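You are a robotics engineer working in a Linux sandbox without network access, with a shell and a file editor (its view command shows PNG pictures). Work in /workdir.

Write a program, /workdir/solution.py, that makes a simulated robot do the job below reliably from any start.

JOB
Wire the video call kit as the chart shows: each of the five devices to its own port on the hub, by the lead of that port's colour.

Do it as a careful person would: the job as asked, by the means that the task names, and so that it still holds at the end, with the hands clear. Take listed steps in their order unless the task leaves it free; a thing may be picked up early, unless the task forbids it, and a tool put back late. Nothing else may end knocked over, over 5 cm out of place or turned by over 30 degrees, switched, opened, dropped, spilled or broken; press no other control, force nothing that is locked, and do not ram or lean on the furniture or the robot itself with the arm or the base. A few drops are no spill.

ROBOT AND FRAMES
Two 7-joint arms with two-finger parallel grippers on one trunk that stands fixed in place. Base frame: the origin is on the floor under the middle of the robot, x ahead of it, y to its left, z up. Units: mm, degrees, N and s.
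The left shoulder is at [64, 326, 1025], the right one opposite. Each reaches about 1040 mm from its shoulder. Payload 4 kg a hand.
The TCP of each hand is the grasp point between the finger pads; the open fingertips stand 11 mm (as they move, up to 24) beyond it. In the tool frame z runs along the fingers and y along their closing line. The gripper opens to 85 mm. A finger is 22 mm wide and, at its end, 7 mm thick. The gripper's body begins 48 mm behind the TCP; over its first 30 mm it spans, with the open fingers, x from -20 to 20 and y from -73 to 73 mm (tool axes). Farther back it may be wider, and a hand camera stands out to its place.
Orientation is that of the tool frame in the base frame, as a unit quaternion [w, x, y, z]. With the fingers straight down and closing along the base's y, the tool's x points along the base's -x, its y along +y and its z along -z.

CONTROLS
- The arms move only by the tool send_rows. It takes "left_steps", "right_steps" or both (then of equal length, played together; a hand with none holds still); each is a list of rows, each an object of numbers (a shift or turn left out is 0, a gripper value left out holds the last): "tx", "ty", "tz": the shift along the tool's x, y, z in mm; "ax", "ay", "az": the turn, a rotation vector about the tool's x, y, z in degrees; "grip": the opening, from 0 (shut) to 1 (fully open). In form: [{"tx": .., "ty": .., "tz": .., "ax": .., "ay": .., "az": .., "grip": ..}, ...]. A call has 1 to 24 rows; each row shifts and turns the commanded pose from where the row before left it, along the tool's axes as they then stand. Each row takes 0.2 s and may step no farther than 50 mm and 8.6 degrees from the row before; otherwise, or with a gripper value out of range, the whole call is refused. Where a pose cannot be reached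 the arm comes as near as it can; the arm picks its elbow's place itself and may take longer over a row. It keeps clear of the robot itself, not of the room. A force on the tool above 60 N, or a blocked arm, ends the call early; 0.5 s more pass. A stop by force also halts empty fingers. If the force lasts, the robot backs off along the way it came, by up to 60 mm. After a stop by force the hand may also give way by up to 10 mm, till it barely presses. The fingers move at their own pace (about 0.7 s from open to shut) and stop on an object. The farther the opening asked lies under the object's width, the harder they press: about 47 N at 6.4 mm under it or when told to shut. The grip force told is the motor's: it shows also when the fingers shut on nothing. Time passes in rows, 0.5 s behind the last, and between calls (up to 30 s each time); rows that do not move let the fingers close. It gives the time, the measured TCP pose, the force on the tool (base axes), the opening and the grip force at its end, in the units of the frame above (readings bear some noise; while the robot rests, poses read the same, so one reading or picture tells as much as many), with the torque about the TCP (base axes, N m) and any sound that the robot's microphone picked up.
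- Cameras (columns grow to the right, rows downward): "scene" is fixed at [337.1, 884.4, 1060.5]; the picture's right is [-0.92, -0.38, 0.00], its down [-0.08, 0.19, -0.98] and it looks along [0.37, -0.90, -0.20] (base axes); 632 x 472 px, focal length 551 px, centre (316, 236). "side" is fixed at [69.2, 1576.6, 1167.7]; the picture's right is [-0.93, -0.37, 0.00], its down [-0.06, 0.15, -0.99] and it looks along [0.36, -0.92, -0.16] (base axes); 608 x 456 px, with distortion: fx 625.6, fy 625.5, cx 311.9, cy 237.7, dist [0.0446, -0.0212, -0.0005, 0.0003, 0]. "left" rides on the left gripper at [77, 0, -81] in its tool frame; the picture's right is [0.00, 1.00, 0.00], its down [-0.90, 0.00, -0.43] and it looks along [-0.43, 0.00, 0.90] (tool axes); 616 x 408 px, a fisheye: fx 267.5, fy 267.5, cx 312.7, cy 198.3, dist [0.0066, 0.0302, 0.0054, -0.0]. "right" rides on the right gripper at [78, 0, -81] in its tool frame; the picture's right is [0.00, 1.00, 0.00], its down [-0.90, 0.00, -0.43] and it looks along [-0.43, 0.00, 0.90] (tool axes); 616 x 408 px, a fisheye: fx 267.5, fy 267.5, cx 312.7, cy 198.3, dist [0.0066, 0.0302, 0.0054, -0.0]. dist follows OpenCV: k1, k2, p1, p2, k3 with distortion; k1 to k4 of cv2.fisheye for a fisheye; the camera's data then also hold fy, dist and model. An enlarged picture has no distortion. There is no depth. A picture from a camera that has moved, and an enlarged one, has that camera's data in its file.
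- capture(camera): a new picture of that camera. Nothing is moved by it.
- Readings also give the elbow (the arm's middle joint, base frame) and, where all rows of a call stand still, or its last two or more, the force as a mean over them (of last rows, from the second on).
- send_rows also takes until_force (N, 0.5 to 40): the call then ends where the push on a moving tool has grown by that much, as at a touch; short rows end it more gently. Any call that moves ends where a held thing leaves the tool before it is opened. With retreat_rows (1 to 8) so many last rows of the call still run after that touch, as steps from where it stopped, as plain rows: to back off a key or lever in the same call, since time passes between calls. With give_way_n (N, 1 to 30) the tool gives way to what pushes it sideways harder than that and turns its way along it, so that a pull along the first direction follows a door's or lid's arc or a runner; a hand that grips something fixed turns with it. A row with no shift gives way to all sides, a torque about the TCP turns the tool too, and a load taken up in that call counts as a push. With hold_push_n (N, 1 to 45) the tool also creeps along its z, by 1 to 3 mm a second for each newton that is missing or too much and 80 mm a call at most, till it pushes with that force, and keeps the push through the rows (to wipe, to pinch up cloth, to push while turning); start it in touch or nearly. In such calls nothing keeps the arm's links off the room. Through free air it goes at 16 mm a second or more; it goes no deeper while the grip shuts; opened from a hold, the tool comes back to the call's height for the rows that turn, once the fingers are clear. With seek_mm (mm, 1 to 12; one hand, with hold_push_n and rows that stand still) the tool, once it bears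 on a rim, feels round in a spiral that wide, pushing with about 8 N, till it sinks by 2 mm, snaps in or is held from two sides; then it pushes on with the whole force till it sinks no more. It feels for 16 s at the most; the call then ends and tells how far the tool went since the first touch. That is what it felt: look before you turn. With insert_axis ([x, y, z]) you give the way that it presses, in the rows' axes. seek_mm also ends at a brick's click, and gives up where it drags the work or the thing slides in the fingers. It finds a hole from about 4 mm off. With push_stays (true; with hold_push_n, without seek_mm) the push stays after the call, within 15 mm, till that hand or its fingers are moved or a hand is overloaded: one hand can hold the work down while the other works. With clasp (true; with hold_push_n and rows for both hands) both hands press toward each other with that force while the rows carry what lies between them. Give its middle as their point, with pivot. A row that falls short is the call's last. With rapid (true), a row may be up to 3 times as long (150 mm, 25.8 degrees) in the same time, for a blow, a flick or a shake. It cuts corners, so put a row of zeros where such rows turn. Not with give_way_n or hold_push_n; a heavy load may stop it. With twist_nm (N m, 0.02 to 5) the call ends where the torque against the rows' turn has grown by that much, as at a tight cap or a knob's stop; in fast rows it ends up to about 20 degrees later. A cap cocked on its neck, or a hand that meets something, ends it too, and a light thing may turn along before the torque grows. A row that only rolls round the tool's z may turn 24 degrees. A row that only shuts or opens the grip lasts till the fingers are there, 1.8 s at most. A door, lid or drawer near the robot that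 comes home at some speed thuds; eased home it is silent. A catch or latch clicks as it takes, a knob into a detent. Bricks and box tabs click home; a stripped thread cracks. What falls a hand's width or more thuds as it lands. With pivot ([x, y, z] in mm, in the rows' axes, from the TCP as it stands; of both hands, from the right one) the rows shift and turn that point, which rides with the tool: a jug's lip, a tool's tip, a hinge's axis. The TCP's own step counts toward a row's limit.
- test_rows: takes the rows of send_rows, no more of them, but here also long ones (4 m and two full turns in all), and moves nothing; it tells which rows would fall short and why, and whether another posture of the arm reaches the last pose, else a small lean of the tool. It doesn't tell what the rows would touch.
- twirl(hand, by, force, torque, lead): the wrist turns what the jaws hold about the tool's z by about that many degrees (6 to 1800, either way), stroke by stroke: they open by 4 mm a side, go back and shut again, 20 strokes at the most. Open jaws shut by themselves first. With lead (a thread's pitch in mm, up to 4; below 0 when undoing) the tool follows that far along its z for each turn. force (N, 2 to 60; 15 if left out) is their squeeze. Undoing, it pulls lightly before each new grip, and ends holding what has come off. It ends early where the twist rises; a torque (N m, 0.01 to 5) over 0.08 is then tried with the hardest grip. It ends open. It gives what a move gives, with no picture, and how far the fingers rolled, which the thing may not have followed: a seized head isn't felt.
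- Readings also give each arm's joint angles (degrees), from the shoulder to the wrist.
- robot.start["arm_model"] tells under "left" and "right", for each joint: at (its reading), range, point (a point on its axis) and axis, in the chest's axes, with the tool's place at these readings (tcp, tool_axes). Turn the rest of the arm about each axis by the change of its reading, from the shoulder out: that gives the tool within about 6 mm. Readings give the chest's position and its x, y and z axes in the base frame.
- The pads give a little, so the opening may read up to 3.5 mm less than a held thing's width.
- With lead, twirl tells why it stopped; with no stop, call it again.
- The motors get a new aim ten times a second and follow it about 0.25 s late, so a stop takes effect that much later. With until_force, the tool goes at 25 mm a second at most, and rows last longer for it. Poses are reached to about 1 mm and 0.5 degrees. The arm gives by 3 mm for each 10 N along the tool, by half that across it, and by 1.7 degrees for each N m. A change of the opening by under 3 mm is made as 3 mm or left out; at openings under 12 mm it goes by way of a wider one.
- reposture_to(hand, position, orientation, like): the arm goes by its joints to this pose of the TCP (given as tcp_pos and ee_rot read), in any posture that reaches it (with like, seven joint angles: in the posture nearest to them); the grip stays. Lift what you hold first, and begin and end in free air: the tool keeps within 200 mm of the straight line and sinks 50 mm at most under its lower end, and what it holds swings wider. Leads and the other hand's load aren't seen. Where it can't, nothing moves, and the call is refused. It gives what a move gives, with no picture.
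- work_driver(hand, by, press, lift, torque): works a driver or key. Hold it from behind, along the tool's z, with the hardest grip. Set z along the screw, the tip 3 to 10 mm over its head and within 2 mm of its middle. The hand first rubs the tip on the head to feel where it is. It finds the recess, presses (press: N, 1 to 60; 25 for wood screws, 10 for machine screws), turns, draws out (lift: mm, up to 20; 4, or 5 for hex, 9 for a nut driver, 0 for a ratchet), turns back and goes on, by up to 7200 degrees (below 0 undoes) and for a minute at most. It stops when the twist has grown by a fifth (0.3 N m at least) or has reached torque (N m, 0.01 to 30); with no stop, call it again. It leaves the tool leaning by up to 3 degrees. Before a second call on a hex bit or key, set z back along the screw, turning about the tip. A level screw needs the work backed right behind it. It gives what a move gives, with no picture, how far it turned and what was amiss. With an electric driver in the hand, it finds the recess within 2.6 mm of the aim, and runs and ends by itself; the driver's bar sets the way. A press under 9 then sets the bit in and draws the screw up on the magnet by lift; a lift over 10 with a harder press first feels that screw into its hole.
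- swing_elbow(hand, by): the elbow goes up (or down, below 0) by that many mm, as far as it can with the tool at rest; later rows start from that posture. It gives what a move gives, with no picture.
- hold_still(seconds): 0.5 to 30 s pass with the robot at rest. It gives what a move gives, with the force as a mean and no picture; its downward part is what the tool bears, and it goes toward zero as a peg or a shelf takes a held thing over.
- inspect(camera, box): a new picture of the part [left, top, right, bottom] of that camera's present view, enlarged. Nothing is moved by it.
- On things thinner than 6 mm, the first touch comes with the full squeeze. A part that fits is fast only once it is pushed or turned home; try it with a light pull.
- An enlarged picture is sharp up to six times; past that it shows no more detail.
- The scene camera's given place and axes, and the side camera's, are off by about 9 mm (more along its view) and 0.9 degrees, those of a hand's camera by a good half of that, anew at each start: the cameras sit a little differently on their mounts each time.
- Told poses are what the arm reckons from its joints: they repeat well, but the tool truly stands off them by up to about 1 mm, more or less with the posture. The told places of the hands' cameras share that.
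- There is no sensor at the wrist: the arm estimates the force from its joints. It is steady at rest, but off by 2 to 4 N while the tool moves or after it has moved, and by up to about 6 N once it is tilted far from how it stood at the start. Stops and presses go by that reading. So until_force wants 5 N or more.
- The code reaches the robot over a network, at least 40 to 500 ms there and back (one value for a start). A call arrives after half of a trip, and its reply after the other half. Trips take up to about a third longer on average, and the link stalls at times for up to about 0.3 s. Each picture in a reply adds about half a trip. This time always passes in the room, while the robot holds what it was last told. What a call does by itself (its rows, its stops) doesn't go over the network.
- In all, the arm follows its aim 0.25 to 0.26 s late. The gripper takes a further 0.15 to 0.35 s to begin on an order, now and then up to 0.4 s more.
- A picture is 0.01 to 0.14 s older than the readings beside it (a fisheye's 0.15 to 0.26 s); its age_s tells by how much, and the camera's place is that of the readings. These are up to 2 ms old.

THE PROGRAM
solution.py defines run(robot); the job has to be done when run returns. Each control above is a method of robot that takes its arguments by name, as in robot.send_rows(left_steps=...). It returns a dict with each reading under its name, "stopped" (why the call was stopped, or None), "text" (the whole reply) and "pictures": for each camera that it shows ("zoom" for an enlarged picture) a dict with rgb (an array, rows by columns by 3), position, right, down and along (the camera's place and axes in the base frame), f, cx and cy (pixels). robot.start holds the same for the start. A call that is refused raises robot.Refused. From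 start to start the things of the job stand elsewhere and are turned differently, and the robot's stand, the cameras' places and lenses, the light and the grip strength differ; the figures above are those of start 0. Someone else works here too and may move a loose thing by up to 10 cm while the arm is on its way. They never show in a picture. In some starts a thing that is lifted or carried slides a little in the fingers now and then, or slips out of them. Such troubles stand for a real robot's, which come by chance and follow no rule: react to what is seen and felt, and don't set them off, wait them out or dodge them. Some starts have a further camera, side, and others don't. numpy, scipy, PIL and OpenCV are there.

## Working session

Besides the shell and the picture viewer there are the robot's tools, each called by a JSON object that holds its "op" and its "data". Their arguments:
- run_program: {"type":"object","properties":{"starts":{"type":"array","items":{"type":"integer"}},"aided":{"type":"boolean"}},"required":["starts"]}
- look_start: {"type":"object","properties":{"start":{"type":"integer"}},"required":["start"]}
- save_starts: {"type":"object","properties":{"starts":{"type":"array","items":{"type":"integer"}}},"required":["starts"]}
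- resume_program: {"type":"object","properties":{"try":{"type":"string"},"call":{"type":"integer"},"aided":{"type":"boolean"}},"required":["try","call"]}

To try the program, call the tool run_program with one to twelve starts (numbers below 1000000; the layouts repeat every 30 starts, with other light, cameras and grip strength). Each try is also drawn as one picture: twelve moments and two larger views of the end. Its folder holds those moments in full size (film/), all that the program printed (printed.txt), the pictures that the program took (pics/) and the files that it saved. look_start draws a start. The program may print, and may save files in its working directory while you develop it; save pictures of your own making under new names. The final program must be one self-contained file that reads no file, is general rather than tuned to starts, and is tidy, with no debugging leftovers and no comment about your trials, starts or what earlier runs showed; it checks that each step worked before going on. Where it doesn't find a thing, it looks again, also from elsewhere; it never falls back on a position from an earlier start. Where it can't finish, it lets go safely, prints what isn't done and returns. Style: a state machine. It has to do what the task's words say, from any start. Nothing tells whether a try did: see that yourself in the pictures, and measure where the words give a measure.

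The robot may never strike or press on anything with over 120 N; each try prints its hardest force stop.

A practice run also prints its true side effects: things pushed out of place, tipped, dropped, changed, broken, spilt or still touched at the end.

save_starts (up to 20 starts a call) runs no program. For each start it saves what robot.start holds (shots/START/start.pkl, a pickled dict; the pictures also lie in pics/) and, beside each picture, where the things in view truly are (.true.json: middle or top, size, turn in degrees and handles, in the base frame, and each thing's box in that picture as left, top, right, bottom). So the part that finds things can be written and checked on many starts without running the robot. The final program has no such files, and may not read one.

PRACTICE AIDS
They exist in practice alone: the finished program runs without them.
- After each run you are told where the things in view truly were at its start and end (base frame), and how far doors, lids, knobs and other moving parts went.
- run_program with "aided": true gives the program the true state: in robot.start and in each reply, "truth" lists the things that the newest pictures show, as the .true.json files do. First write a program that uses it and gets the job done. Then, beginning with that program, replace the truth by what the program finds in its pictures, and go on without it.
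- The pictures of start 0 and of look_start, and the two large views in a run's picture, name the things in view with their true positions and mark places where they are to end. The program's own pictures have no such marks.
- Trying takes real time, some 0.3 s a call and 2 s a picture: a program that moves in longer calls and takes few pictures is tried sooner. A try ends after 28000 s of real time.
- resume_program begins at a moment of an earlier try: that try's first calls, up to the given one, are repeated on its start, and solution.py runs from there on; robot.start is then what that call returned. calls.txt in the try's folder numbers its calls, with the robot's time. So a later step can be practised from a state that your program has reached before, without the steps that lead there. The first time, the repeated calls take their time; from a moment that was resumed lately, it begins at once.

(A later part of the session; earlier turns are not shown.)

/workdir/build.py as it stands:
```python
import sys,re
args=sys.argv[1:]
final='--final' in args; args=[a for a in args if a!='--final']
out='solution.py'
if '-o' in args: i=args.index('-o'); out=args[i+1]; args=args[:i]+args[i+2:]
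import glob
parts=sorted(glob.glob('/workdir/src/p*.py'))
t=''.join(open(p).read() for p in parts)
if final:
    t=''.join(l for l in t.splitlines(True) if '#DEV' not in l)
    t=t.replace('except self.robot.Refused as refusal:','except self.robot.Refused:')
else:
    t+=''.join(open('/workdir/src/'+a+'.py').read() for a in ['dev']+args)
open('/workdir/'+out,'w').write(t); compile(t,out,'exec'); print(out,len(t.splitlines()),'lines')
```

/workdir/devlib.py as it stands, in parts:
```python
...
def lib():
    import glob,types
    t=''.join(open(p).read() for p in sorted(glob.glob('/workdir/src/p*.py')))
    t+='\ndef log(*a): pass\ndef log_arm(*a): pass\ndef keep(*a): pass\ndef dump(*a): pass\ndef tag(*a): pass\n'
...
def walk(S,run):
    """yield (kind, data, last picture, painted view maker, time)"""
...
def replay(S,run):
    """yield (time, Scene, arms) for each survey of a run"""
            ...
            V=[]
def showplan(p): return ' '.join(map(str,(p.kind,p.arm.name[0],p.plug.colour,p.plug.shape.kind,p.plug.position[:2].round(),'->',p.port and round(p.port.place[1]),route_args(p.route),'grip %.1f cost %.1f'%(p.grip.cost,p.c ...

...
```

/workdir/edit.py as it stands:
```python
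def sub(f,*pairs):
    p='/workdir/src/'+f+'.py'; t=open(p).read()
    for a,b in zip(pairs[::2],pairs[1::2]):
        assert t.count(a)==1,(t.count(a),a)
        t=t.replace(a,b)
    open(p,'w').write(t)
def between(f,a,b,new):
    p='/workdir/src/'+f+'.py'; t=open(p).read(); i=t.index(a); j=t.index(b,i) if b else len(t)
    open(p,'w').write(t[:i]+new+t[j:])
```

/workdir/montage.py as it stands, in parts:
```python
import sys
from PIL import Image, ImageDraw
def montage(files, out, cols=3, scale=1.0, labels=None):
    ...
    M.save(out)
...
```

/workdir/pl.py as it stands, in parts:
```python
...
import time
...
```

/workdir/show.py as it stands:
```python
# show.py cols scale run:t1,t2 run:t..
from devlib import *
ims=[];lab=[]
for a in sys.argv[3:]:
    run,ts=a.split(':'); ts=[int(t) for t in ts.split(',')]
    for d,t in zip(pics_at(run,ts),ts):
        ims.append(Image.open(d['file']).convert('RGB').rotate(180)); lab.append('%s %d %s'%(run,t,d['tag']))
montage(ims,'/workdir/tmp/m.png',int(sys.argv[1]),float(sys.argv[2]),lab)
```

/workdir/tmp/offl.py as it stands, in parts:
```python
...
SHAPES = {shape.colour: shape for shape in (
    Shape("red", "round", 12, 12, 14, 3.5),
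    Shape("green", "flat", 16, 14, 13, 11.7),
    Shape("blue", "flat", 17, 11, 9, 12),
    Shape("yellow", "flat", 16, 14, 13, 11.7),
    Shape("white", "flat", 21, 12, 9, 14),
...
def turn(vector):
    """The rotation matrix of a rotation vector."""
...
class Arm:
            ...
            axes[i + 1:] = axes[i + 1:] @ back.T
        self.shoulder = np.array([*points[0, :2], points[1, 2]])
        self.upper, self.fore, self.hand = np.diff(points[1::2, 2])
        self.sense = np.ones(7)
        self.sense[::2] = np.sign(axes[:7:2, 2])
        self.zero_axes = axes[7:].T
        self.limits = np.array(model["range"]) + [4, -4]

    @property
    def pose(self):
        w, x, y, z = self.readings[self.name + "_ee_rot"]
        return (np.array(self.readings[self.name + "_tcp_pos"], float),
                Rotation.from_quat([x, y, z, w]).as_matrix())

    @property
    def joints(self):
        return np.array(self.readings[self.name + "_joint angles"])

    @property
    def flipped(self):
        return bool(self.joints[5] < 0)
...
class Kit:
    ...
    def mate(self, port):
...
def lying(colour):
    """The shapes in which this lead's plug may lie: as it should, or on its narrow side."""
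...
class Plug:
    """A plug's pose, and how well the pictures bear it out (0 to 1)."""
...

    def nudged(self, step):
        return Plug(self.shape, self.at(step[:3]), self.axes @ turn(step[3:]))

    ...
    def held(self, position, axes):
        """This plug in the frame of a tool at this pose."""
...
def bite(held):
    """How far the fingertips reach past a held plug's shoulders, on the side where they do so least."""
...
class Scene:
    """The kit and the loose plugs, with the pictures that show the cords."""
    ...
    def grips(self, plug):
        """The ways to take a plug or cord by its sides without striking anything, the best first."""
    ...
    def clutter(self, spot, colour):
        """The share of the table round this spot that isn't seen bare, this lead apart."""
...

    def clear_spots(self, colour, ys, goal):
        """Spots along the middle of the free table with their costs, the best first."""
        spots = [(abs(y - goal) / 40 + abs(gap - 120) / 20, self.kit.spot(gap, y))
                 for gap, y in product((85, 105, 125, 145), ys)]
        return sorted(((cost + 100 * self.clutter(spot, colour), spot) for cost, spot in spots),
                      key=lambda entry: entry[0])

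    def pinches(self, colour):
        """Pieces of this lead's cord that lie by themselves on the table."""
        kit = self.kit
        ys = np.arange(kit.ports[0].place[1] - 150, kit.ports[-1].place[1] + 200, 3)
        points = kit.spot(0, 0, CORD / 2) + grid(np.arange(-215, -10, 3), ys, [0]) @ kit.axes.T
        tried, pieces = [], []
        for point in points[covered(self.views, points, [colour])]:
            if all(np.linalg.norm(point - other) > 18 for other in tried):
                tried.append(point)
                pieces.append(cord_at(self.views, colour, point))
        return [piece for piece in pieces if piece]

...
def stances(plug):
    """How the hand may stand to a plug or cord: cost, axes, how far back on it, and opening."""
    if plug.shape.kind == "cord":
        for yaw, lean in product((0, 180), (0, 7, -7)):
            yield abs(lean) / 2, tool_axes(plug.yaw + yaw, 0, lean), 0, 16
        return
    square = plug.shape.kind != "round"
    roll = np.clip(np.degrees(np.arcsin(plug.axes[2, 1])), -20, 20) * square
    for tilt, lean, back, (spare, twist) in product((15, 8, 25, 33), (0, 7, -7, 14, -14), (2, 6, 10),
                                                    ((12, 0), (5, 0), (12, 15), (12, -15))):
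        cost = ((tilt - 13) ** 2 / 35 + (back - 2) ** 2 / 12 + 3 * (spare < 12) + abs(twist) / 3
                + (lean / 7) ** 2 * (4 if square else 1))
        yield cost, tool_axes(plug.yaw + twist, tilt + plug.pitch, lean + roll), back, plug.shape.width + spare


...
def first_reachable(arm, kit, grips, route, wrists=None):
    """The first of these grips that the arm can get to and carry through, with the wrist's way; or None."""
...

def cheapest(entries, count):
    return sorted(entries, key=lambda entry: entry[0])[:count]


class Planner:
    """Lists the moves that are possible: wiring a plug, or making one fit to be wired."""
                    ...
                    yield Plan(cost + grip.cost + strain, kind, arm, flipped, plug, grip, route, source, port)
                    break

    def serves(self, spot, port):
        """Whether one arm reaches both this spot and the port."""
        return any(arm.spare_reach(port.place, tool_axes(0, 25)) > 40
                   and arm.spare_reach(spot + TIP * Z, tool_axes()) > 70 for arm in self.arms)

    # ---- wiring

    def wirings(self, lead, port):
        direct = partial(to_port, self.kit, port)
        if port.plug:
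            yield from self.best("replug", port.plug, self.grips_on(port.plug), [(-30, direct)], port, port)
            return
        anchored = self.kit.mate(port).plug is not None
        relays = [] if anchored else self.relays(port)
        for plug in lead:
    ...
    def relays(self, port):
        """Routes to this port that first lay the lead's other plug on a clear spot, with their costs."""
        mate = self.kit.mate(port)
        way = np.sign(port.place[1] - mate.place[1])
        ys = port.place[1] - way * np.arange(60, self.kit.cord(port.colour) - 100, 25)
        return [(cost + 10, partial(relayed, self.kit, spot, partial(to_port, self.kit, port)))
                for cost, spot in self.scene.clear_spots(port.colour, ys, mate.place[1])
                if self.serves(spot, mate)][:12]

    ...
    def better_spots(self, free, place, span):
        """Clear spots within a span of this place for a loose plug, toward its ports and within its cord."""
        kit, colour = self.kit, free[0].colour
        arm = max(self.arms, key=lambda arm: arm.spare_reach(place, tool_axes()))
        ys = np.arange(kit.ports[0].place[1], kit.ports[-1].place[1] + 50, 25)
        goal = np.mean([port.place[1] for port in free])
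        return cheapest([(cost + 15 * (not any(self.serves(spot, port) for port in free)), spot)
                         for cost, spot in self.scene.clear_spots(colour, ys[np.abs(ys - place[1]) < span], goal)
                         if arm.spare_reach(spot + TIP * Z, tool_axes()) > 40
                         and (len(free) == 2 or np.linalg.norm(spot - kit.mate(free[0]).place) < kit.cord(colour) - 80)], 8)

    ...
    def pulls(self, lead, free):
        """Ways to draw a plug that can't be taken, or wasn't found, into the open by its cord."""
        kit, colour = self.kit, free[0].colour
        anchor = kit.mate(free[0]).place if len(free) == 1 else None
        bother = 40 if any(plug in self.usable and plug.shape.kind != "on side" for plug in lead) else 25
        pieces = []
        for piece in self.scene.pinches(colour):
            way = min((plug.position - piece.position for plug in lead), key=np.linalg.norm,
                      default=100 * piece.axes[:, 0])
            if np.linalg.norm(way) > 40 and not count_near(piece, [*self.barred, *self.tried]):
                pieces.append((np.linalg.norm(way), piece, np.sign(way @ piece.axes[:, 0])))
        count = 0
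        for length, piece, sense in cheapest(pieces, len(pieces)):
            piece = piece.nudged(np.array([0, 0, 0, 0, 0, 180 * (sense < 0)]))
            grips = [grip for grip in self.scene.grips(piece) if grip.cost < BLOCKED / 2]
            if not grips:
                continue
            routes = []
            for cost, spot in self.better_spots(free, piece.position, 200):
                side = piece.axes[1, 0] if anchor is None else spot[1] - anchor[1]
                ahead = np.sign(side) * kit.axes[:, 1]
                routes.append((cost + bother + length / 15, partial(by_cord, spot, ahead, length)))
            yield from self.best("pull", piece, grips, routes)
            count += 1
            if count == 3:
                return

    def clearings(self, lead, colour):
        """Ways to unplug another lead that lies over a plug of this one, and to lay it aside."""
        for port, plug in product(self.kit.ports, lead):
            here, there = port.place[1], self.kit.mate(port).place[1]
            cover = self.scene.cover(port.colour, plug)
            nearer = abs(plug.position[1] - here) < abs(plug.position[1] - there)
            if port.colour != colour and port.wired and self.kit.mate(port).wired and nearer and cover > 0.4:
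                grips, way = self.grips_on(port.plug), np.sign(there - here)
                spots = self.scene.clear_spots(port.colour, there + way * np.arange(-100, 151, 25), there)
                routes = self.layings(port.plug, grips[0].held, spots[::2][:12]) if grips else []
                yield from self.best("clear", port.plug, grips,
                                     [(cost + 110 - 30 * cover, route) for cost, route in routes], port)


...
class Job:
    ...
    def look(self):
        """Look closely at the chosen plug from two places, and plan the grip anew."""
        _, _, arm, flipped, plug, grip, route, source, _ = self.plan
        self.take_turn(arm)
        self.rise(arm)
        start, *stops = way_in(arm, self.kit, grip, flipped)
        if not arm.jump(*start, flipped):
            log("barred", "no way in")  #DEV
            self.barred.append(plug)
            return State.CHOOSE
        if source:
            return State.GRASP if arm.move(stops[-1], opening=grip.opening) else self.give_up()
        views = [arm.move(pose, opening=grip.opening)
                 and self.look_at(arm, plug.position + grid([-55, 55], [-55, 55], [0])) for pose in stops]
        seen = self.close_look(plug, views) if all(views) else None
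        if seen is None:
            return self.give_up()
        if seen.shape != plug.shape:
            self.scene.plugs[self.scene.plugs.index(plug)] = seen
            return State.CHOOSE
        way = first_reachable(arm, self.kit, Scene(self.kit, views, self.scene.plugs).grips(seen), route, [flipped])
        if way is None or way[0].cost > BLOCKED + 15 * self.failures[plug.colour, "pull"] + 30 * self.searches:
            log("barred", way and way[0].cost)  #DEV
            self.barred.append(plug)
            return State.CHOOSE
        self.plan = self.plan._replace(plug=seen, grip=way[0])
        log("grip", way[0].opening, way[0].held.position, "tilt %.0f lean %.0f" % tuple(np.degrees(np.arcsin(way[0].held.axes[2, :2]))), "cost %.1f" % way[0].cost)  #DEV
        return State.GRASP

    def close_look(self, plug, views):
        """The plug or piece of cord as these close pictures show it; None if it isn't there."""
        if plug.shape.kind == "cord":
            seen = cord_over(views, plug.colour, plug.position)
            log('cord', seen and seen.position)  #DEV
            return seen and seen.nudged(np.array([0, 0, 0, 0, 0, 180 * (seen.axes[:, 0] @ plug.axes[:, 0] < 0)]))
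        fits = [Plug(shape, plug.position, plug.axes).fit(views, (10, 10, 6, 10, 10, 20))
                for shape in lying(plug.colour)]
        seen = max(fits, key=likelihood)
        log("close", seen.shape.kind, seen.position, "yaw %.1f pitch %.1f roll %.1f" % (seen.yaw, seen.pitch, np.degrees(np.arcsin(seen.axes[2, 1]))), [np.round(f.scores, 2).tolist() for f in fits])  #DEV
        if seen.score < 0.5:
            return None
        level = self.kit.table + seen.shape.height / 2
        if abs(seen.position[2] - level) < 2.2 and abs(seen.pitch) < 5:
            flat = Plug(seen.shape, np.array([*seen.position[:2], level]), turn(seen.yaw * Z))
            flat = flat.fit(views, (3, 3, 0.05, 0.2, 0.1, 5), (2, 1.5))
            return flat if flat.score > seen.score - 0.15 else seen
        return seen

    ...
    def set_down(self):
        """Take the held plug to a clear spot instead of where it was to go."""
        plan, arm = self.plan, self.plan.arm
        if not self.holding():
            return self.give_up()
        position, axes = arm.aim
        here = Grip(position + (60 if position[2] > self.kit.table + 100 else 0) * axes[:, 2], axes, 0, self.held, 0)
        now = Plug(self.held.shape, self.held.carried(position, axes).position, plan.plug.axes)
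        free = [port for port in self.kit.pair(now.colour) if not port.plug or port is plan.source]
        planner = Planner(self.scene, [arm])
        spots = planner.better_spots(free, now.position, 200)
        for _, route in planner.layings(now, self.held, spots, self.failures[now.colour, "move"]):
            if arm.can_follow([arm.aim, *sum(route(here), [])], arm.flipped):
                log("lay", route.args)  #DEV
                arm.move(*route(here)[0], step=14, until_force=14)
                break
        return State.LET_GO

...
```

{"op": "run_program", "data": {"starts": [451,452,454,462]}}

```text
start 451: the program ran to its end; ended at 1432 s after 514 calls; force stops 0; side effects: none; picture: runs/027_start451/film.png
truly, at the start (base frame, mm): blue lead middle [643.0, 320.0, 742.0]; blue plug middle [617.0, 455.0, 745.0], turned 2.0 degrees; blue plug middle [661.0, 456.0, 745.0], turned 2.0 degrees; yellow lead middle [569.0, -207.0, 743.0]; yellow plug middle [545.0, -103.0, 747.0], turned 1.0 degrees; yellow plug middle [589.0, -102.0, 747.0], turned 1.0 degrees; green lead middle [495.0, 92.0, 742.0]; green plug middle [530.0, 207.0, 747.0], turned -28.0 degrees; green plug middle [570.0, 187.0, 747.0], turned -28.0 degrees; red lead middle [533.0, 248.0, 743.0]; red plug middle [531.0, 373.0, 746.0], turned -10.0 degrees; red plug middle [574.0, 365.0, 746.0], turned -10.0 degrees; white lead middle [660.0, -156.0, 742.0]; white plug middle [616.0, -12.0, 746.0], turned 26.0 degrees; white plug middle [656.0, 7.0, 746.0], turned 26.0 degrees
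truly, at the end (base frame, mm): blue lead middle [583.0, 358.0, 772.0]; blue plug middle [690.0, 499.0, 782.0], turned -89.0 degrees; blue plug middle [689.0, 204.0, 782.0], turned 89.0 degrees; yellow lead middle [625.0, 309.0, 768.0]; yellow plug middle [691.0, 247.0, 782.0], turned -90.0 degrees; yellow plug middle [692.0, 368.0, 782.0], turned 89.0 degrees; green lead middle [630.0, 35.0, 771.0]; green plug middle [691.0, 159.0, 782.0], turned -89.0 degrees; green plug middle [691.0, -40.0, 782.0], turned -90.0 degrees; red lead middle [633.0, -41.0, 764.0]; red plug middle [691.0, 72.0, 782.0], turned -90.0 degrees; red plug middle [692.0, -158.0, 782.0], turned -91.0 degrees; white lead middle [616.0, -85.0, 754.0]; white plug middle [688.0, -285.0, 781.0], turned -91.0 degrees; white plug middle [689.0, 115.0, 782.0], turned -90.0 degrees

start 452: the program ran to its end; ended at 3244 s after 1133 calls; force stops 0; side effects: none; picture: runs/027_start452/film.png
truly, at the start (base frame, mm): blue lead middle [667.0, 171.0, 742.0]; blue plug middle [638.0, 301.0, 745.0], turned 10.0 degrees; blue plug middle [681.0, 309.0, 745.0], turned 10.0 degrees; yellow lead middle [626.0, -281.0, 743.0]; yellow plug middle [588.0, -181.0, 747.0], turned 9.0 degrees; yellow plug middle [631.0, -174.0, 747.0], turned 9.0 degrees; green lead middle [588.0, -13.0, 743.0]; green plug middle [571.0, 102.0, 747.0], turned 4.0 degrees; green plug middle [615.0, 105.0, 747.0], turned 4.0 degrees; red lead middle [546.0, 348.0, 743.0]; red plug middle [583.0, 467.0, 746.0], turned -28.0 degrees; red plug middle [622.0, 447.0, 746.0], turned -28.0 degrees; white lead middle [678.0, -216.0, 773.0]; white plug middle [621.0, -81.0, 746.0], turned 17.0 degrees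; white plug middle [663.0, -68.0, 746.0], turned 17.0 degrees
truly, at the end (base frame, mm): blue lead middle [583.0, 314.0, 770.0]; blue plug middle [689.0, 449.0, 782.0], turned -88.0 degrees; blue plug middle [689.0, 155.0, 782.0], turned 88.0 degrees; yellow lead middle [601.0, 260.0, 772.0]; yellow plug middle [691.0, 198.0, 782.0], turned -91.0 degrees; yellow plug middle [691.0, 318.0, 782.0], turned -90.0 degrees; green lead middle [590.0, 16.0, 759.0]; green plug middle [691.0, 109.0, 782.0], turned -89.0 degrees; green plug middle [690.0, -90.0, 782.0], turned -91.0 degrees; red lead middle [584.0, -93.0, 761.0]; red plug middle [691.0, 22.0, 782.0], turned -90.0 degrees; red plug middle [692.0, -208.0, 782.0], turned -90.0 degrees; white lead middle [573.0, -134.0, 761.0]; white plug middle [689.0, 66.0, 782.0], turned -90.0 degrees; white plug middle [689.0, -335.0, 782.0], turned -90.0 degrees

start 454: the program ran to its end; ended at 1500 s after 555 calls; force stops 0; side effects: none; picture: runs/027_start454/film.png
truly, at the start (base frame, mm): blue lead middle [598.0, 329.0, 742.0]; blue plug middle [640.0, 460.0, 745.0], turned -27.0 degrees; blue plug middle [679.0, 439.0, 745.0], turned -27.0 degrees; yellow lead middle [595.0, -201.0, 743.0]; yellow plug middle [540.0, -109.0, 747.0], turned 19.0 degrees; yellow plug middle [582.0, -96.0, 747.0], turned 19.0 degrees; green lead middle [563.0, 3.0, 743.0]; green plug middle [528.0, 118.0, 747.0], turned 6.0 degrees; green plug middle [572.0, 123.0, 747.0], turned 6.0 degrees; red lead middle [510.0, 269.0, 742.0]; red plug middle [523.0, 393.0, 746.0], turned -16.0 degrees; red plug middle [565.0, 381.0, 746.0], turned -16.0 degrees; white lead middle [572.0, -151.0, 747.0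]; white plug middle [640.0, -13.0, 746.0], turned -30.0 degrees; white plug middle [678.0, -35.0, 746.0], turned -31.0 degrees
truly, at the end (base frame, mm): blue lead middle [602.0, 353.0, 761.0]; blue plug middle [689.0, 204.0, 782.0], turned -92.0 degrees; blue plug middle [689.0, 500.0, 781.0], turned -90.0 degrees; yellow lead middle [592.0, 310.0, 764.0]; yellow plug middle [691.0, 367.0, 782.0], turned -89.0 degrees; yellow plug middle [691.0, 248.0, 782.0], turned -91.0 degrees; green lead middle [601.0, 59.0, 767.0]; green plug middle [691.0, -40.0, 782.0], turned -91.0 degrees; green plug middle [691.0, 159.0, 782.0], turned -90.0 degrees; red lead middle [617.0, -55.0, 773.0]; red plug middle [692.0, 71.0, 782.0], turned -89.0 degrees; red plug middle [692.0, -158.0, 782.0], turned 91.0 degrees; white lead middle [618.0, -65.0, 764.0]; white plug middle [689.0, -285.0, 782.0], turned -90.0 degrees; white plug middle [689.0, 116.0, 781.0], turned 90.0 degrees

start 462: the program ran to its end; ended at 1734 s after 587 calls; force stops 0; side effects: none; picture: runs/027_start462/film.png
truly, at the start (base frame, mm): blue lead middle [639.0, 277.0, 742.0]; blue plug middle [639.0, 417.0, 745.0], turned -18.0 degrees; blue plug middle [681.0, 403.0, 745.0], turned -19.0 degrees; yellow lead middle [535.0, -149.0, 743.0]; yellow plug middle [543.0, -42.0, 747.0], turned -16.0 degrees; yellow plug middle [585.0, -54.0, 747.0], turned -16.0 degrees; green lead middle [572.0, 71.0, 743.0]; green plug middle [556.0, 190.0, 747.0], turned -2.0 degrees; green plug middle [600.0, 188.0, 747.0], turned -5.0 degrees; red lead middle [643.0, 473.0, 743.0]; red plug middle [647.0, 565.0, 746.0], turned 29.0 degrees; red plug middle [685.0, 586.0,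 746.0], turned 28.0 degrees; white lead middle [641.0, -53.0, 742.0]; white plug middle [611.0, 103.0, 746.0], turned 2.0 degrees; white plug middle [653.0, 106.0, 746.0], turned 4.0 degrees
truly, at the end (base frame, mm): blue lead middle [605.0, 403.0, 758.0]; blue plug middle [689.0, 254.0, 782.0], turned -91.0 degrees; blue plug middle [690.0, 550.0, 781.0], turned -90.0 degrees; yellow lead middle [591.0, 357.0, 762.0]; yellow plug middle [690.0, 417.0, 782.0], turned -88.0 degrees; yellow plug middle [691.0, 298.0, 782.0], turned -91.0 degrees; green lead middle [586.0, 108.0, 763.0]; green plug middle [692.0, 209.0, 782.0], turned -90.0 degrees; green plug middle [691.0, 10.0, 782.0], turned -90.0 degrees; red lead middle [599.0, 13.0, 787.0]; red plug middle [692.0, 122.0, 782.0], turned 90.0 degrees; red plug middle [692.0, -108.0, 782.0], turned -90.0 degrees; white lead middle [582.0, -33.0, 768.0]; white plug middle [689.0, -235.0, 782.0], turned -91.0 degrees; white plug middle [689.0, 165.0, 782.0], turned 91.0 degrees
```

```bash
cd /workdir && ./py mv.py 027_start451 027_start454 027_start462 && ./py mv.py -a 027_start452; grep -l FAULT runs/027*/log.txt; cat runs/027*/printed.txt | head
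```

```text
##### 027_start451 117w 293w 393r 525r 656g 
  764 move l green on side [592 169] [560 114] 90 -52] c(z10 p-2 side) w14.0 | 839g 948b 1145b 1231y 1379y 
##### 027_start454 119w 297w 403g 
  560 pull r green cord [556 -9] [560 140] [-0 1] 135] cordNone | 603g 716y 866y 962r 
  1083 r red [561 339] -> -158 g24.7 BARRED66.4 | 1090b 1255b 
  1354 r red [560 332] -> -158 BARRED38.8 | 
  1360 pull l red cord [541 236] [600 40] [0 -1] 98] cord748.1 w2.8 | 1460r 
##### 027_start462 124g 217g 313b 508b 610y 760y 849w 1056w 
  1175 pull l red cord [634 434] [560 240] [0 1] 130] cord743.1 BARREDNone | 
  1184 pull l red cord [610 402] [560 240] [0 1] 166] cord739.9 w0.0 | 
  1239 pull l red cord [625 470] [560 490] [0 1] 96] cord743.1 w2.7 | 
  1337 l red [638 521] -> 121 [600 -64] g12.3 c(z9 p-20) | 1382r 1564r 
##### 027_start452 
  118 l blue [637 303] -> 451 [580 191] w17.1 e4/9@10 SEAT | 
  281 l blue [557 222] -> 154 w17.1 e3/9@8 SEAT | 
  371 r yellow [588 -184] -> 198 [620 283] w16.0 e4/14@14 SEAT | 
  569 pull l yellow cord [563 214] [620 315] [0 1] 47] cord749.2 w2.0 | 
  653 l yellow [621 303] -> 318 c(z9 p-12) w16.0 e8/14@12 SEAT | 
  747 r white [620 -80] -> 66 [579 -344] w20.7 e3/11@27 SEAT | 
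  955 pull r white cord [579 -286] [579 -335] [-0 -1] 58] cord749.2 w2.5 | 
  1040 r green [615 104] -> -90 w16.0 e7/12@10 SEAT | 
  1157 l green [574 98] -> 110 w16.0 e4/12@17 SEAT | 
  1251 pull r white cord [566 -291] [579 -335] [-0 -1] 40] cord751.8 w2.5 | 
  1317 move r white on side [580 -325] [579 -335] -90 52] c(z11 p0 side) w12.0 | 
  1373 replug r white [689 67] -> 66 [579 -369] w21.6 POP g-9 e4/13@23 SEAT | 
  1608 move r white on side [598 -366] [579 -335] -90 52] c(z13 p-0 side) w12.0 | 
  1661 pull r white cord [610 -314] [579 -335] [-0 -1] 53] cord752.6 w2.8 | 
  1733 l red [582 467] -> 22 [599 -188] w12.0 e5/14@13 SEAT | 
  1970 r red [546 -128] -> -208 w12.0 e2/16@21 SEAT | 
  2073 pull r white cord [577 -266] [579 -335] [-0 -1] 64] cord747.9 w2.8 | 
  2152 move r white on side [566 -316] [579 -335] -90 52] c(z13 p-0 side) w12.0 SHORT | 
  2232 move r white on side [586 -337] [579 -335] -90 52] c(z15 p0 side) w12.0 | 
  2292 replug r white [689 66] -> 66 [579 -319] w21.3 POP e-0/11@25 SEAT | 
  2492 pull r white cord [559 -244] [579 -335] [-0 -1] 86] cord742.7 w2.8 | 
  2564 pull r white cord [571 -252] [579 -335] [-0 -1] 71] cord742.7 w2.8 | 
  2630 r white [555 -318] -> -335 c(z15 p-0 side) | 
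  2644 replug r white [689 66] -> 66 [579 -344] w22.1 POP NOSEAT | 
  2688 l white [666 78] -> 66 w20.7 e1/11@29 SEAT | 
  2780 pull r white cord [547 -255] [579 -335] [-0 -1] 63] cord742.7 w2.5 | 
  2851 r white [562 -319] -> -335 c(z14 p-1 side) | 
  2865 move r white on side [564 -315] [579 -335] -90 -52] c(z13 p-0 side) w12.0 SHORT | 
  2905 r white [566 -318] -> -335 c(z15 p-1 side) | 
  2922 move r white on side [567 -316] [579 -335] -90 52] c(z12 p-0 side) w12.0 | 
  2992 r white [596 -322] -> -335 c(z14 p-0 side) | 
  3007 pull r white cord [501 -180] [579 -335] [-0 -1] 170] cord747.9 w2.0 | 
  3085 r white [599 -304] -> -335 w21.3 e3/10@20 SEAT | 
```

```bash
cd /workdir && ./py scene.py 027_start452:955,1373,1608,2492
```

```text
(no output)
```

View /workdir/tmp/m.png

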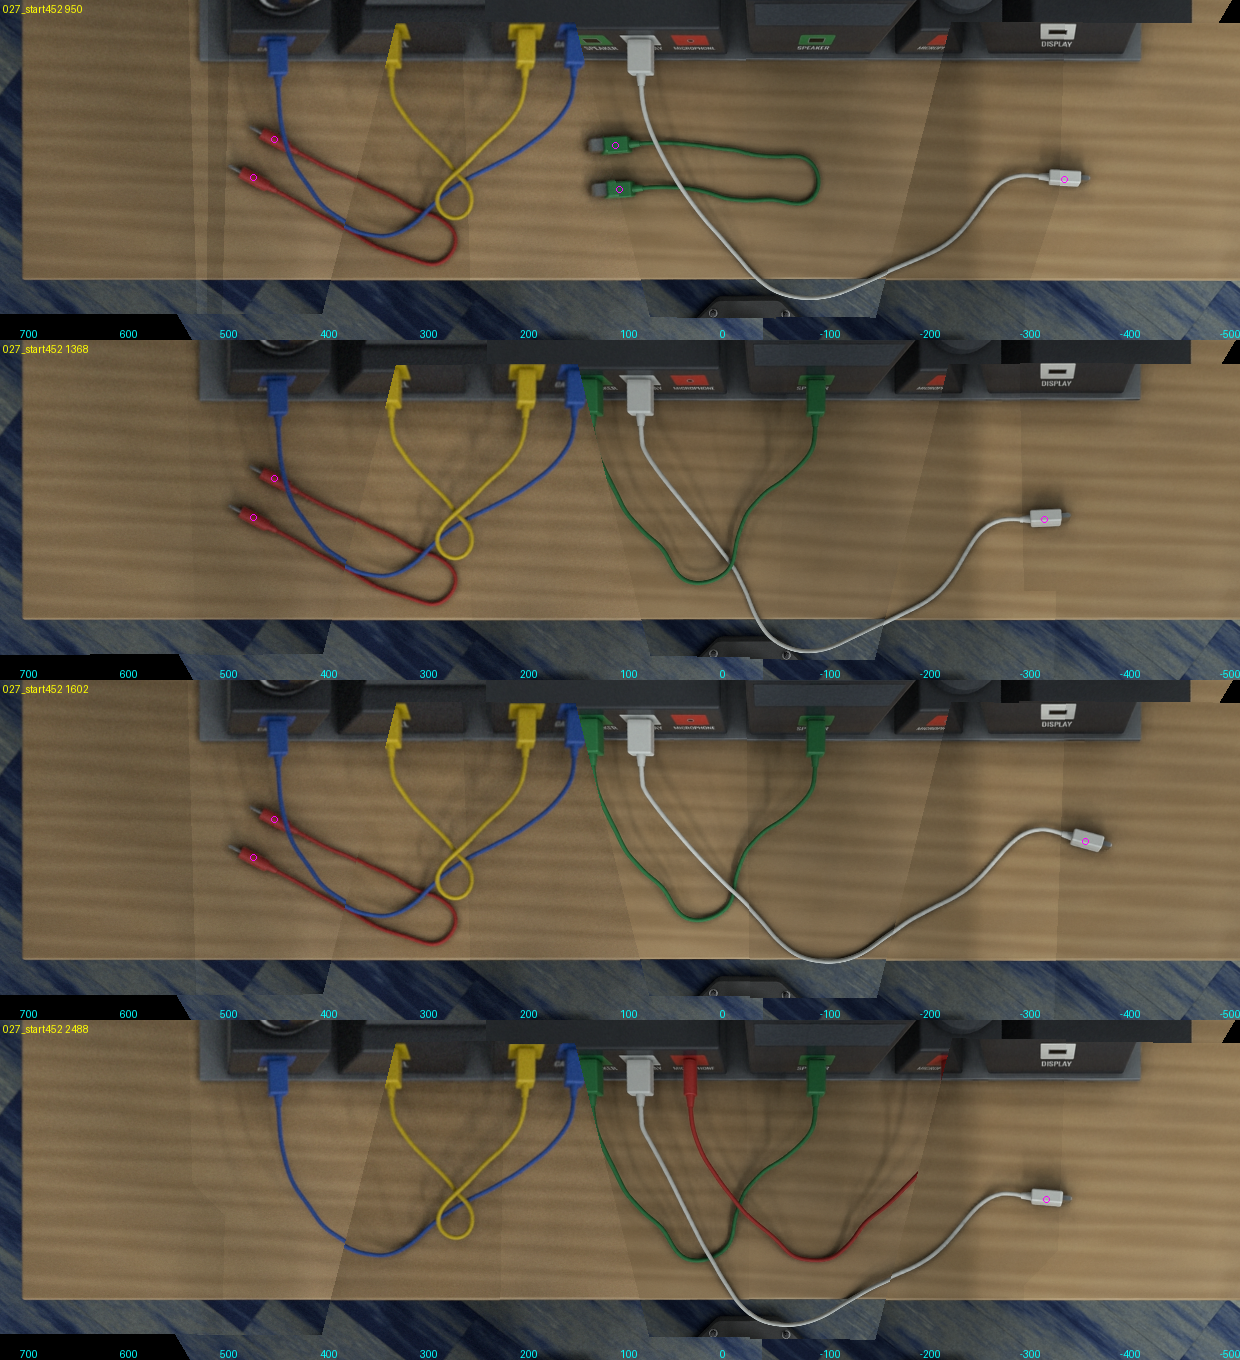

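```bash
cd /workdir && grep -E " (close|grip|plan move|lay|touch)" runs/027_start452/log.txt | awk '$1>1300' | grep -E "close|touch" | cut -c1-130 | head -30; ./py show.py 4 0.5 027_start452:1322,1328,1613,1620,2157,2163,2635,2642
```

```text
 1336 close on side [ 580.9 -324.2  750.9] yaw -87.9 pitch 0.3 roll -1.5 [[0.45, 0.07], [1.0, 0.96]]
 1339 touch True short -1.1
 1387 touch False short -0.3
 1624 close on side [ 599.5 -363.2  752.8] yaw -105.2 pitch -0.1 roll 0.1 [[0.4, 0.32], [0.99, 0.95]]
 1628 touch True short -1.3
 1679 touch False short 0.4
 1744 close round [581.9 466.  747.2] yaw 62.3 pitch 1.1 roll 1.8 [[1.0, 1.0]]
 1752 touch True short -1.1
 1978 close round [ 546.2 -128.1  747.5] yaw -48.5 pitch 0.6 roll -2.2 [[1.0, 1.0]]
 1982 touch True short -0.6
 2092 touch True short -0.3
 2168 close on side [ 567.6 -314.8  753.3] yaw -97.5 pitch -0.3 roll -5.4 [[0.42, 0.37], [1.0, 0.89]]
 2172 touch True short -1.1
 2251 close on side [ 586.8 -334.9  754.6] yaw -90.0 pitch 0.2 roll -8.2 [[0.44, 0.36], [0.99, 0.81]]
 2254 touch True short -2.0
 2306 touch False short 0.7
 2504 touch True short -0.5
 2578 touch True short -0.3
 2643 close on side [ 555.8 -317.   754.6] yaw -100.1 pitch -0.5 roll -20.5 [[0.9, 0.71], [1.0, 1.0]]
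 2650 touch False short -0.6
 2700 close flat [664.5  77.7 748.8] yaw 14.1 pitch -0.1 roll -0.6 [[1.0, 1.0], [0.75, 0.74]]
 2706 touch True short -1.2
 2790 touch True short -0.3
 2864 close on side [ 563.9 -314.7  754.5] yaw -105.1 pitch -0.6 roll -46.5 [[0.86, 0.66], [1.0, 0.96]]
 2871 close on side [ 563.7 -316.   753.2] yaw -105.1 pitch -0.3 roll -48.1 [[0.81, 0.44], [0.99, 0.98]]
 2874 touch False short -2.1
 2921 close on side [ 566.8 -315.8  755. ] yaw -102.4 pitch -0.6 roll -32.2 [[0.84, 0.64], [1.0, 0.98]]
 2934 close on side [ 566.8 -317.6  752.2] yaw -102.5 pitch -0.3 roll -34.1 [[0.74, 0.31], [1.0, 0.97]]
 2937 touch True short -2.0
 3006 close on side [ 596.2 -321.   754.3] yaw -89.3 pitch -0.2 roll -30.9 [[0.86, 0.69], [1.0, 0.83]]
```

View /workdir/tmp/m.png

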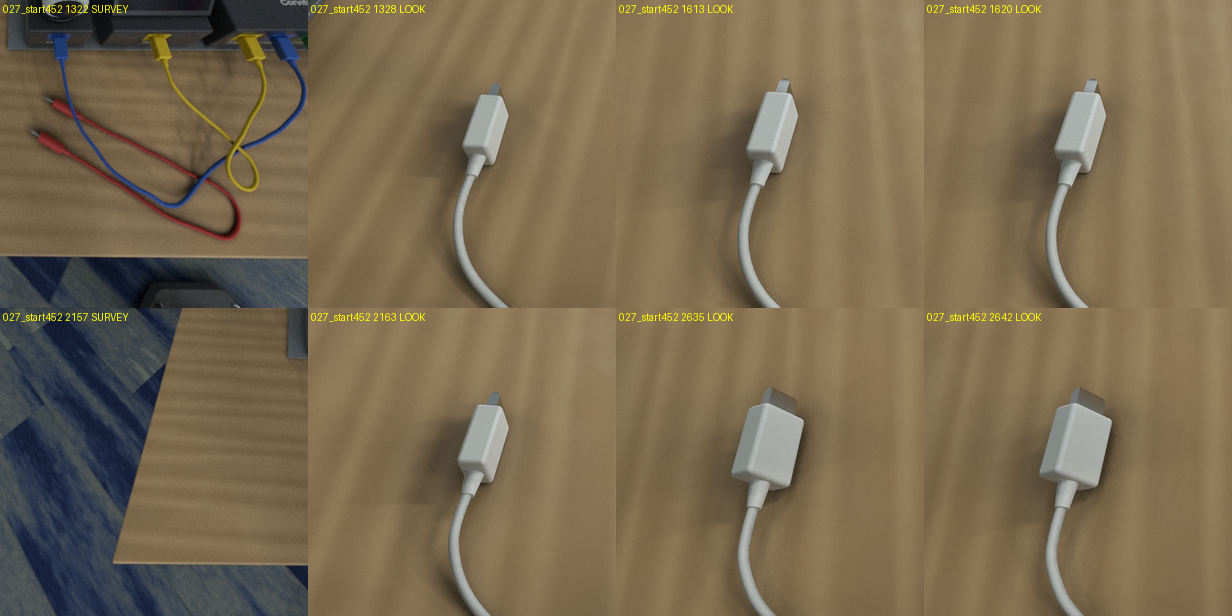

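```bash
cd /workdir && grep -E "pic .* LOOK" runs/027_start452/log.txt | awk '$1>2620' | tr '\n' ';' | cut -c1-600; cat > st6.py <<'EOF'
from devlib import *
S=lib()
ims=[];lab=[]
for k,d,last,view,t in walk(S,'027_start452'):
    if k=='pic' and d['tag']=='LOOK' and any(abs(t-T)<9 for T in (2640,2860,2917,3002,3095)):
        v=view(); ims.append(Image.fromarray(v.rgb).rotate(180)); lab.append('%d %s'%(t,v.position.round()))
montage(ims,'/workdir/tmp/m.png',5,0.4,lab)
EOF
./py st6.py
```

```text
 2642   pic 279 LOOK r; 2643   pic 280 LOOK r; 2698   pic 291 LOOK l; 2700   pic 292 LOOK l; 2784   pic 304 LOOK r; 2786   pic 305 LOOK r; 2863   pic 314 LOOK r; 2864   pic 315 LOOK r; 2870   pic 316 LOOK r; 2871   pic 317 LOOK r; 2920   pic 327 LOOK r; 2921   pic 328 LOOK r; 2932   pic 329 LOOK r; 2934   pic 330 LOOK r; 3005   pic 340 LOOK r; 3006   pic 341 LOOK r; 3011   pic 342 LOOK r; 3012   pic 343 LOOK r; 3096   pic 352 LOOK r; 3098   pic 353 LOOK r;
```

View /workdir/tmp/m.png

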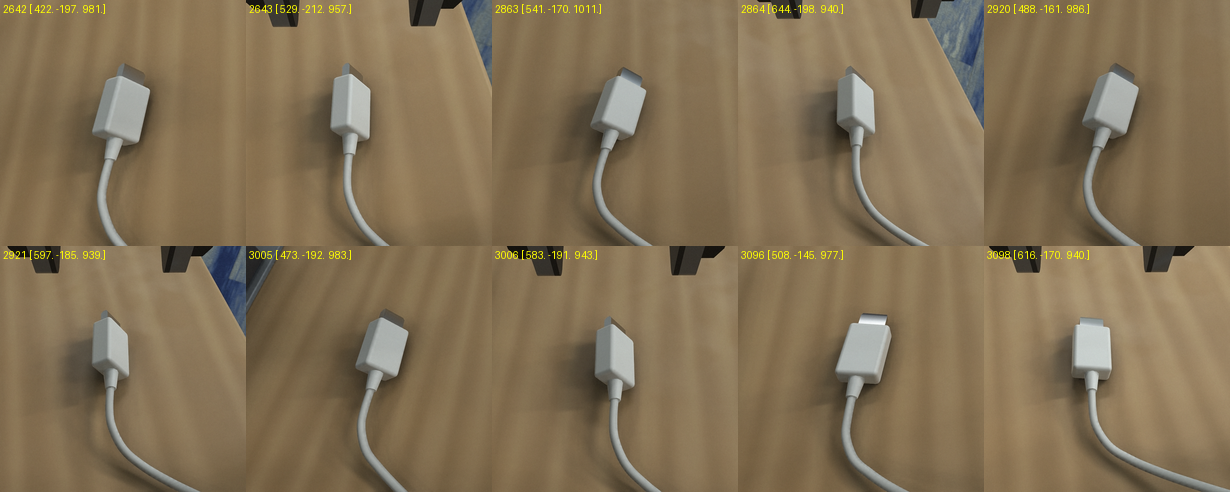

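```bash
cd /workdir && ./py - <<'EOF'
from edit import *
sub('p3_vision','''    def nudged(self, step):''','''    @property
    def roll(self):
        return np.degrees(np.arcsin(self.axes[2, 1]))

    def nudged(self, step):''')
sub('p4_plan',
'''    roll = np.clip(np.degrees(np.arcsin(plug.axes[2, 1])), -20, 20) * square
''','''    roll = np.clip(plug.roll, -30, 30) * square
''',
'''                + (lean / 7) ** 2 * (4 if square else 1))''','''                + ((lean + roll - plug.roll) ** 2 / 12 if square else lean ** 2 / 49))''',
'''    # ---- wiring
''','''    def spots(self, colour, ys, goal):
        """Spots for a plug on the free table with their costs, the best first; those tried before cost more."""
        tried = [plug.position for plug in self.tried if plug.colour == colour and plug.shape.kind != "cord"]
        entries = []
        for gap, y in product((85, 105, 125, 145), ys):
            spot = self.kit.spot(gap, y)
            stale = sum(np.exp(-(np.linalg.norm(spot - place) / 70) ** 2) for place in tried)
            entries.append((abs(y - goal) / 40 + abs(gap - 120) / 20 + 100 * self.scene.clutter(spot, colour)
                            + 5 * stale, spot))
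        return cheapest(entries)

    # ---- wiring
''',
'def cheapest(entries, count):','def cheapest(entries, count=None):',
'cheapest(pieces, len(pieces))','cheapest(pieces)',
'''                for cost, spot in self.scene.clear_spots(port.colour, ys, mate.place[1])
                if self.serves(spot, mate)][:12]''','''                for cost, spot in self.spots(port.colour, ys, mate.place[1]) if self.serves(spot, mate)][:12]''',
'self.scene.clear_spots(colour, ys[','self.spots(colour, ys[',
'self.scene.clear_spots(port.colour, there','self.spots(port.colour, there',
'ys = np.arange(kit.ports[0].place[1], kit.ports[-1].place[1] + 50, 25)','ys = np.arange(kit.ports[0].place[1] - 100, kit.ports[-1].place[1] + 70, 25)')
between('p4_plan','    def clear_spots(','    def pinches(','')
sub('p5_job','''        if seen.score < 0.5:
            return None
''','''        if seen.score < 0.5:
            return None
        if seen.shape.kind == "on side" and abs(seen.roll) > 40:
            return Plug(SHAPES[plug.colour], seen.position, seen.axes @ turn(-90 * np.sign(seen.roll) * X))
''','Planner(self.scene, [arm])','Planner(self.scene, [arm], tried=self.tried)')
EOF
cat > st6.py <<'EOF'
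from devlib import *
from functools import partial
S=lib()
t,sc,arms=[r for r in replay(S,'027_start452') if r[0]<2900][-1]; sc=sc(); kit=sc.kit
for roll in (0,15,25,35,45,50,-45):
    h=(21*abs(np.sin(np.radians(roll)))+12*np.cos(np.radians(roll)))/2
    p=S.Plug(S.SHAPES['white'],np.array([564,-315,740+h]),S.turn(-100*S.Z)@S.turn(roll*S.X))
    G=S.Scene(kit,sc.views,[]).grips(p)
    g=G[0]; held=p.held(g.position,g.axes)
    print(roll,round(p.roll),len(G),'cost %.1f'%g.cost,'open',g.opening,'lean %.0f'%np.degrees(np.arcsin(g.axes[2,1])),'held axes y',held.axes[:,1].round(2).tolist(),'bite %.1f'%S.bite(held), 'pos',held.position, S.first_reachable(arms[1],kit,G,partial(S.to_port,kit,kit.ports[0])) is not None)
q=S.Plug(S.lying('white')[1],np.zeros(3),S.turn(-46*S.X)); print(q.roll, S.Plug(q.shape,q.position,q.axes@S.turn(-90*np.sign(q.roll)*S.X)).roll)
EOF
./py st6.py
```

```text
0 0 162 cost 0.1 open 33 lean 0 held axes y [0.0, 1.0, 0.0] bite 9.3 pos [-1.9  0.  22. ] True
15 15 168 cost 0.1 open 33 lean 15 held axes y [0.0, 1.0, 0.0] bite 5.5 pos [-1.9  0.  25.7] True
25 25 131 cost 0.1 open 33 lean 25 held axes y [0.0, 1.0, 0.0] bite 2.5 pos [-1.9  0.  28.8] True
35 35 84 cost 13.5 open 33 lean 30 held axes y [0.2, 0.97, -0.13] bite 0.3 pos [-1.9  0.4 29.6] True
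45 45 30 cost 61.3 open 33 lean 23 held axes y [0.13, 0.91, -0.41] bite 0.0 pos [-1.9  0.5 26.4] True
50 50 4 cost 121.3 open 33 lean 16 held axes y [0.09, 0.81, -0.58] bite 0.2 pos [-1.9  0.5 23.5] True
-45 -45 30 cost 61.3 open 33 lean -23 held axes y [-0.13, 0.91, 0.41] bite 0.0 pos [-1.9 -0.5 26.4] True
-46.00000000000001 44.0
```

```bash
cd /workdir && ./py - <<'EOF'
from edit import *
sub('p5_job','abs(seen.roll) > 40:','abs(seen.roll) > 52:')
EOF
./py pl.py 3 027_start452:1251,2073 026_start424:0 && python3 build.py && cp solution.py tmp/solution_028.py
```

```text
## 027_start452 1246 1.2s {'r': 0}
   pull r white cord [ 557. -273] -> None [([ 579, -360]), ([-0, -1]), 60] grip 0.0 cost 0.6
   replug r white flat [690.  66] -> 66 [([ 579, -344])] grip 0.1 cost 11.9
   move r white on side [ 571. -330] -> None [([ 579, -360]), -90, 52] grip 4.1 cost 12.6
## 027_start452 2069 0.8s {}
   pull r white cord [ 577. -266] -> None [([ 579, -360]), ([-0, -1]), 64] grip 0.0 cost 0.7
   replug r white flat [690.  66] -> 66 [([ 579, -369])] grip 0.1 cost 11.9
   move r white on side [ 572. -330] -> None [([ 579, -360]), -90, 52] grip 4.1 cost 12.7
## 026_start424 122 3.2s {'r': 53, 'g': 56, 'b': 30, 'y': 0, 'w': 24}
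   wire r white flat [640. -13] -> -286 [([620,  74])] grip 0.1 cost 39.2
   move r yellow flat [582. -98] -> None [([ 595, -135]), ([620,  64]), 90, 0] grip 0.1 cost 40.1
   wire l blue flat [641. 460] -> 204 [([580, 489])] grip 0.1 cost 40.7
solution.py 1838 lines
```

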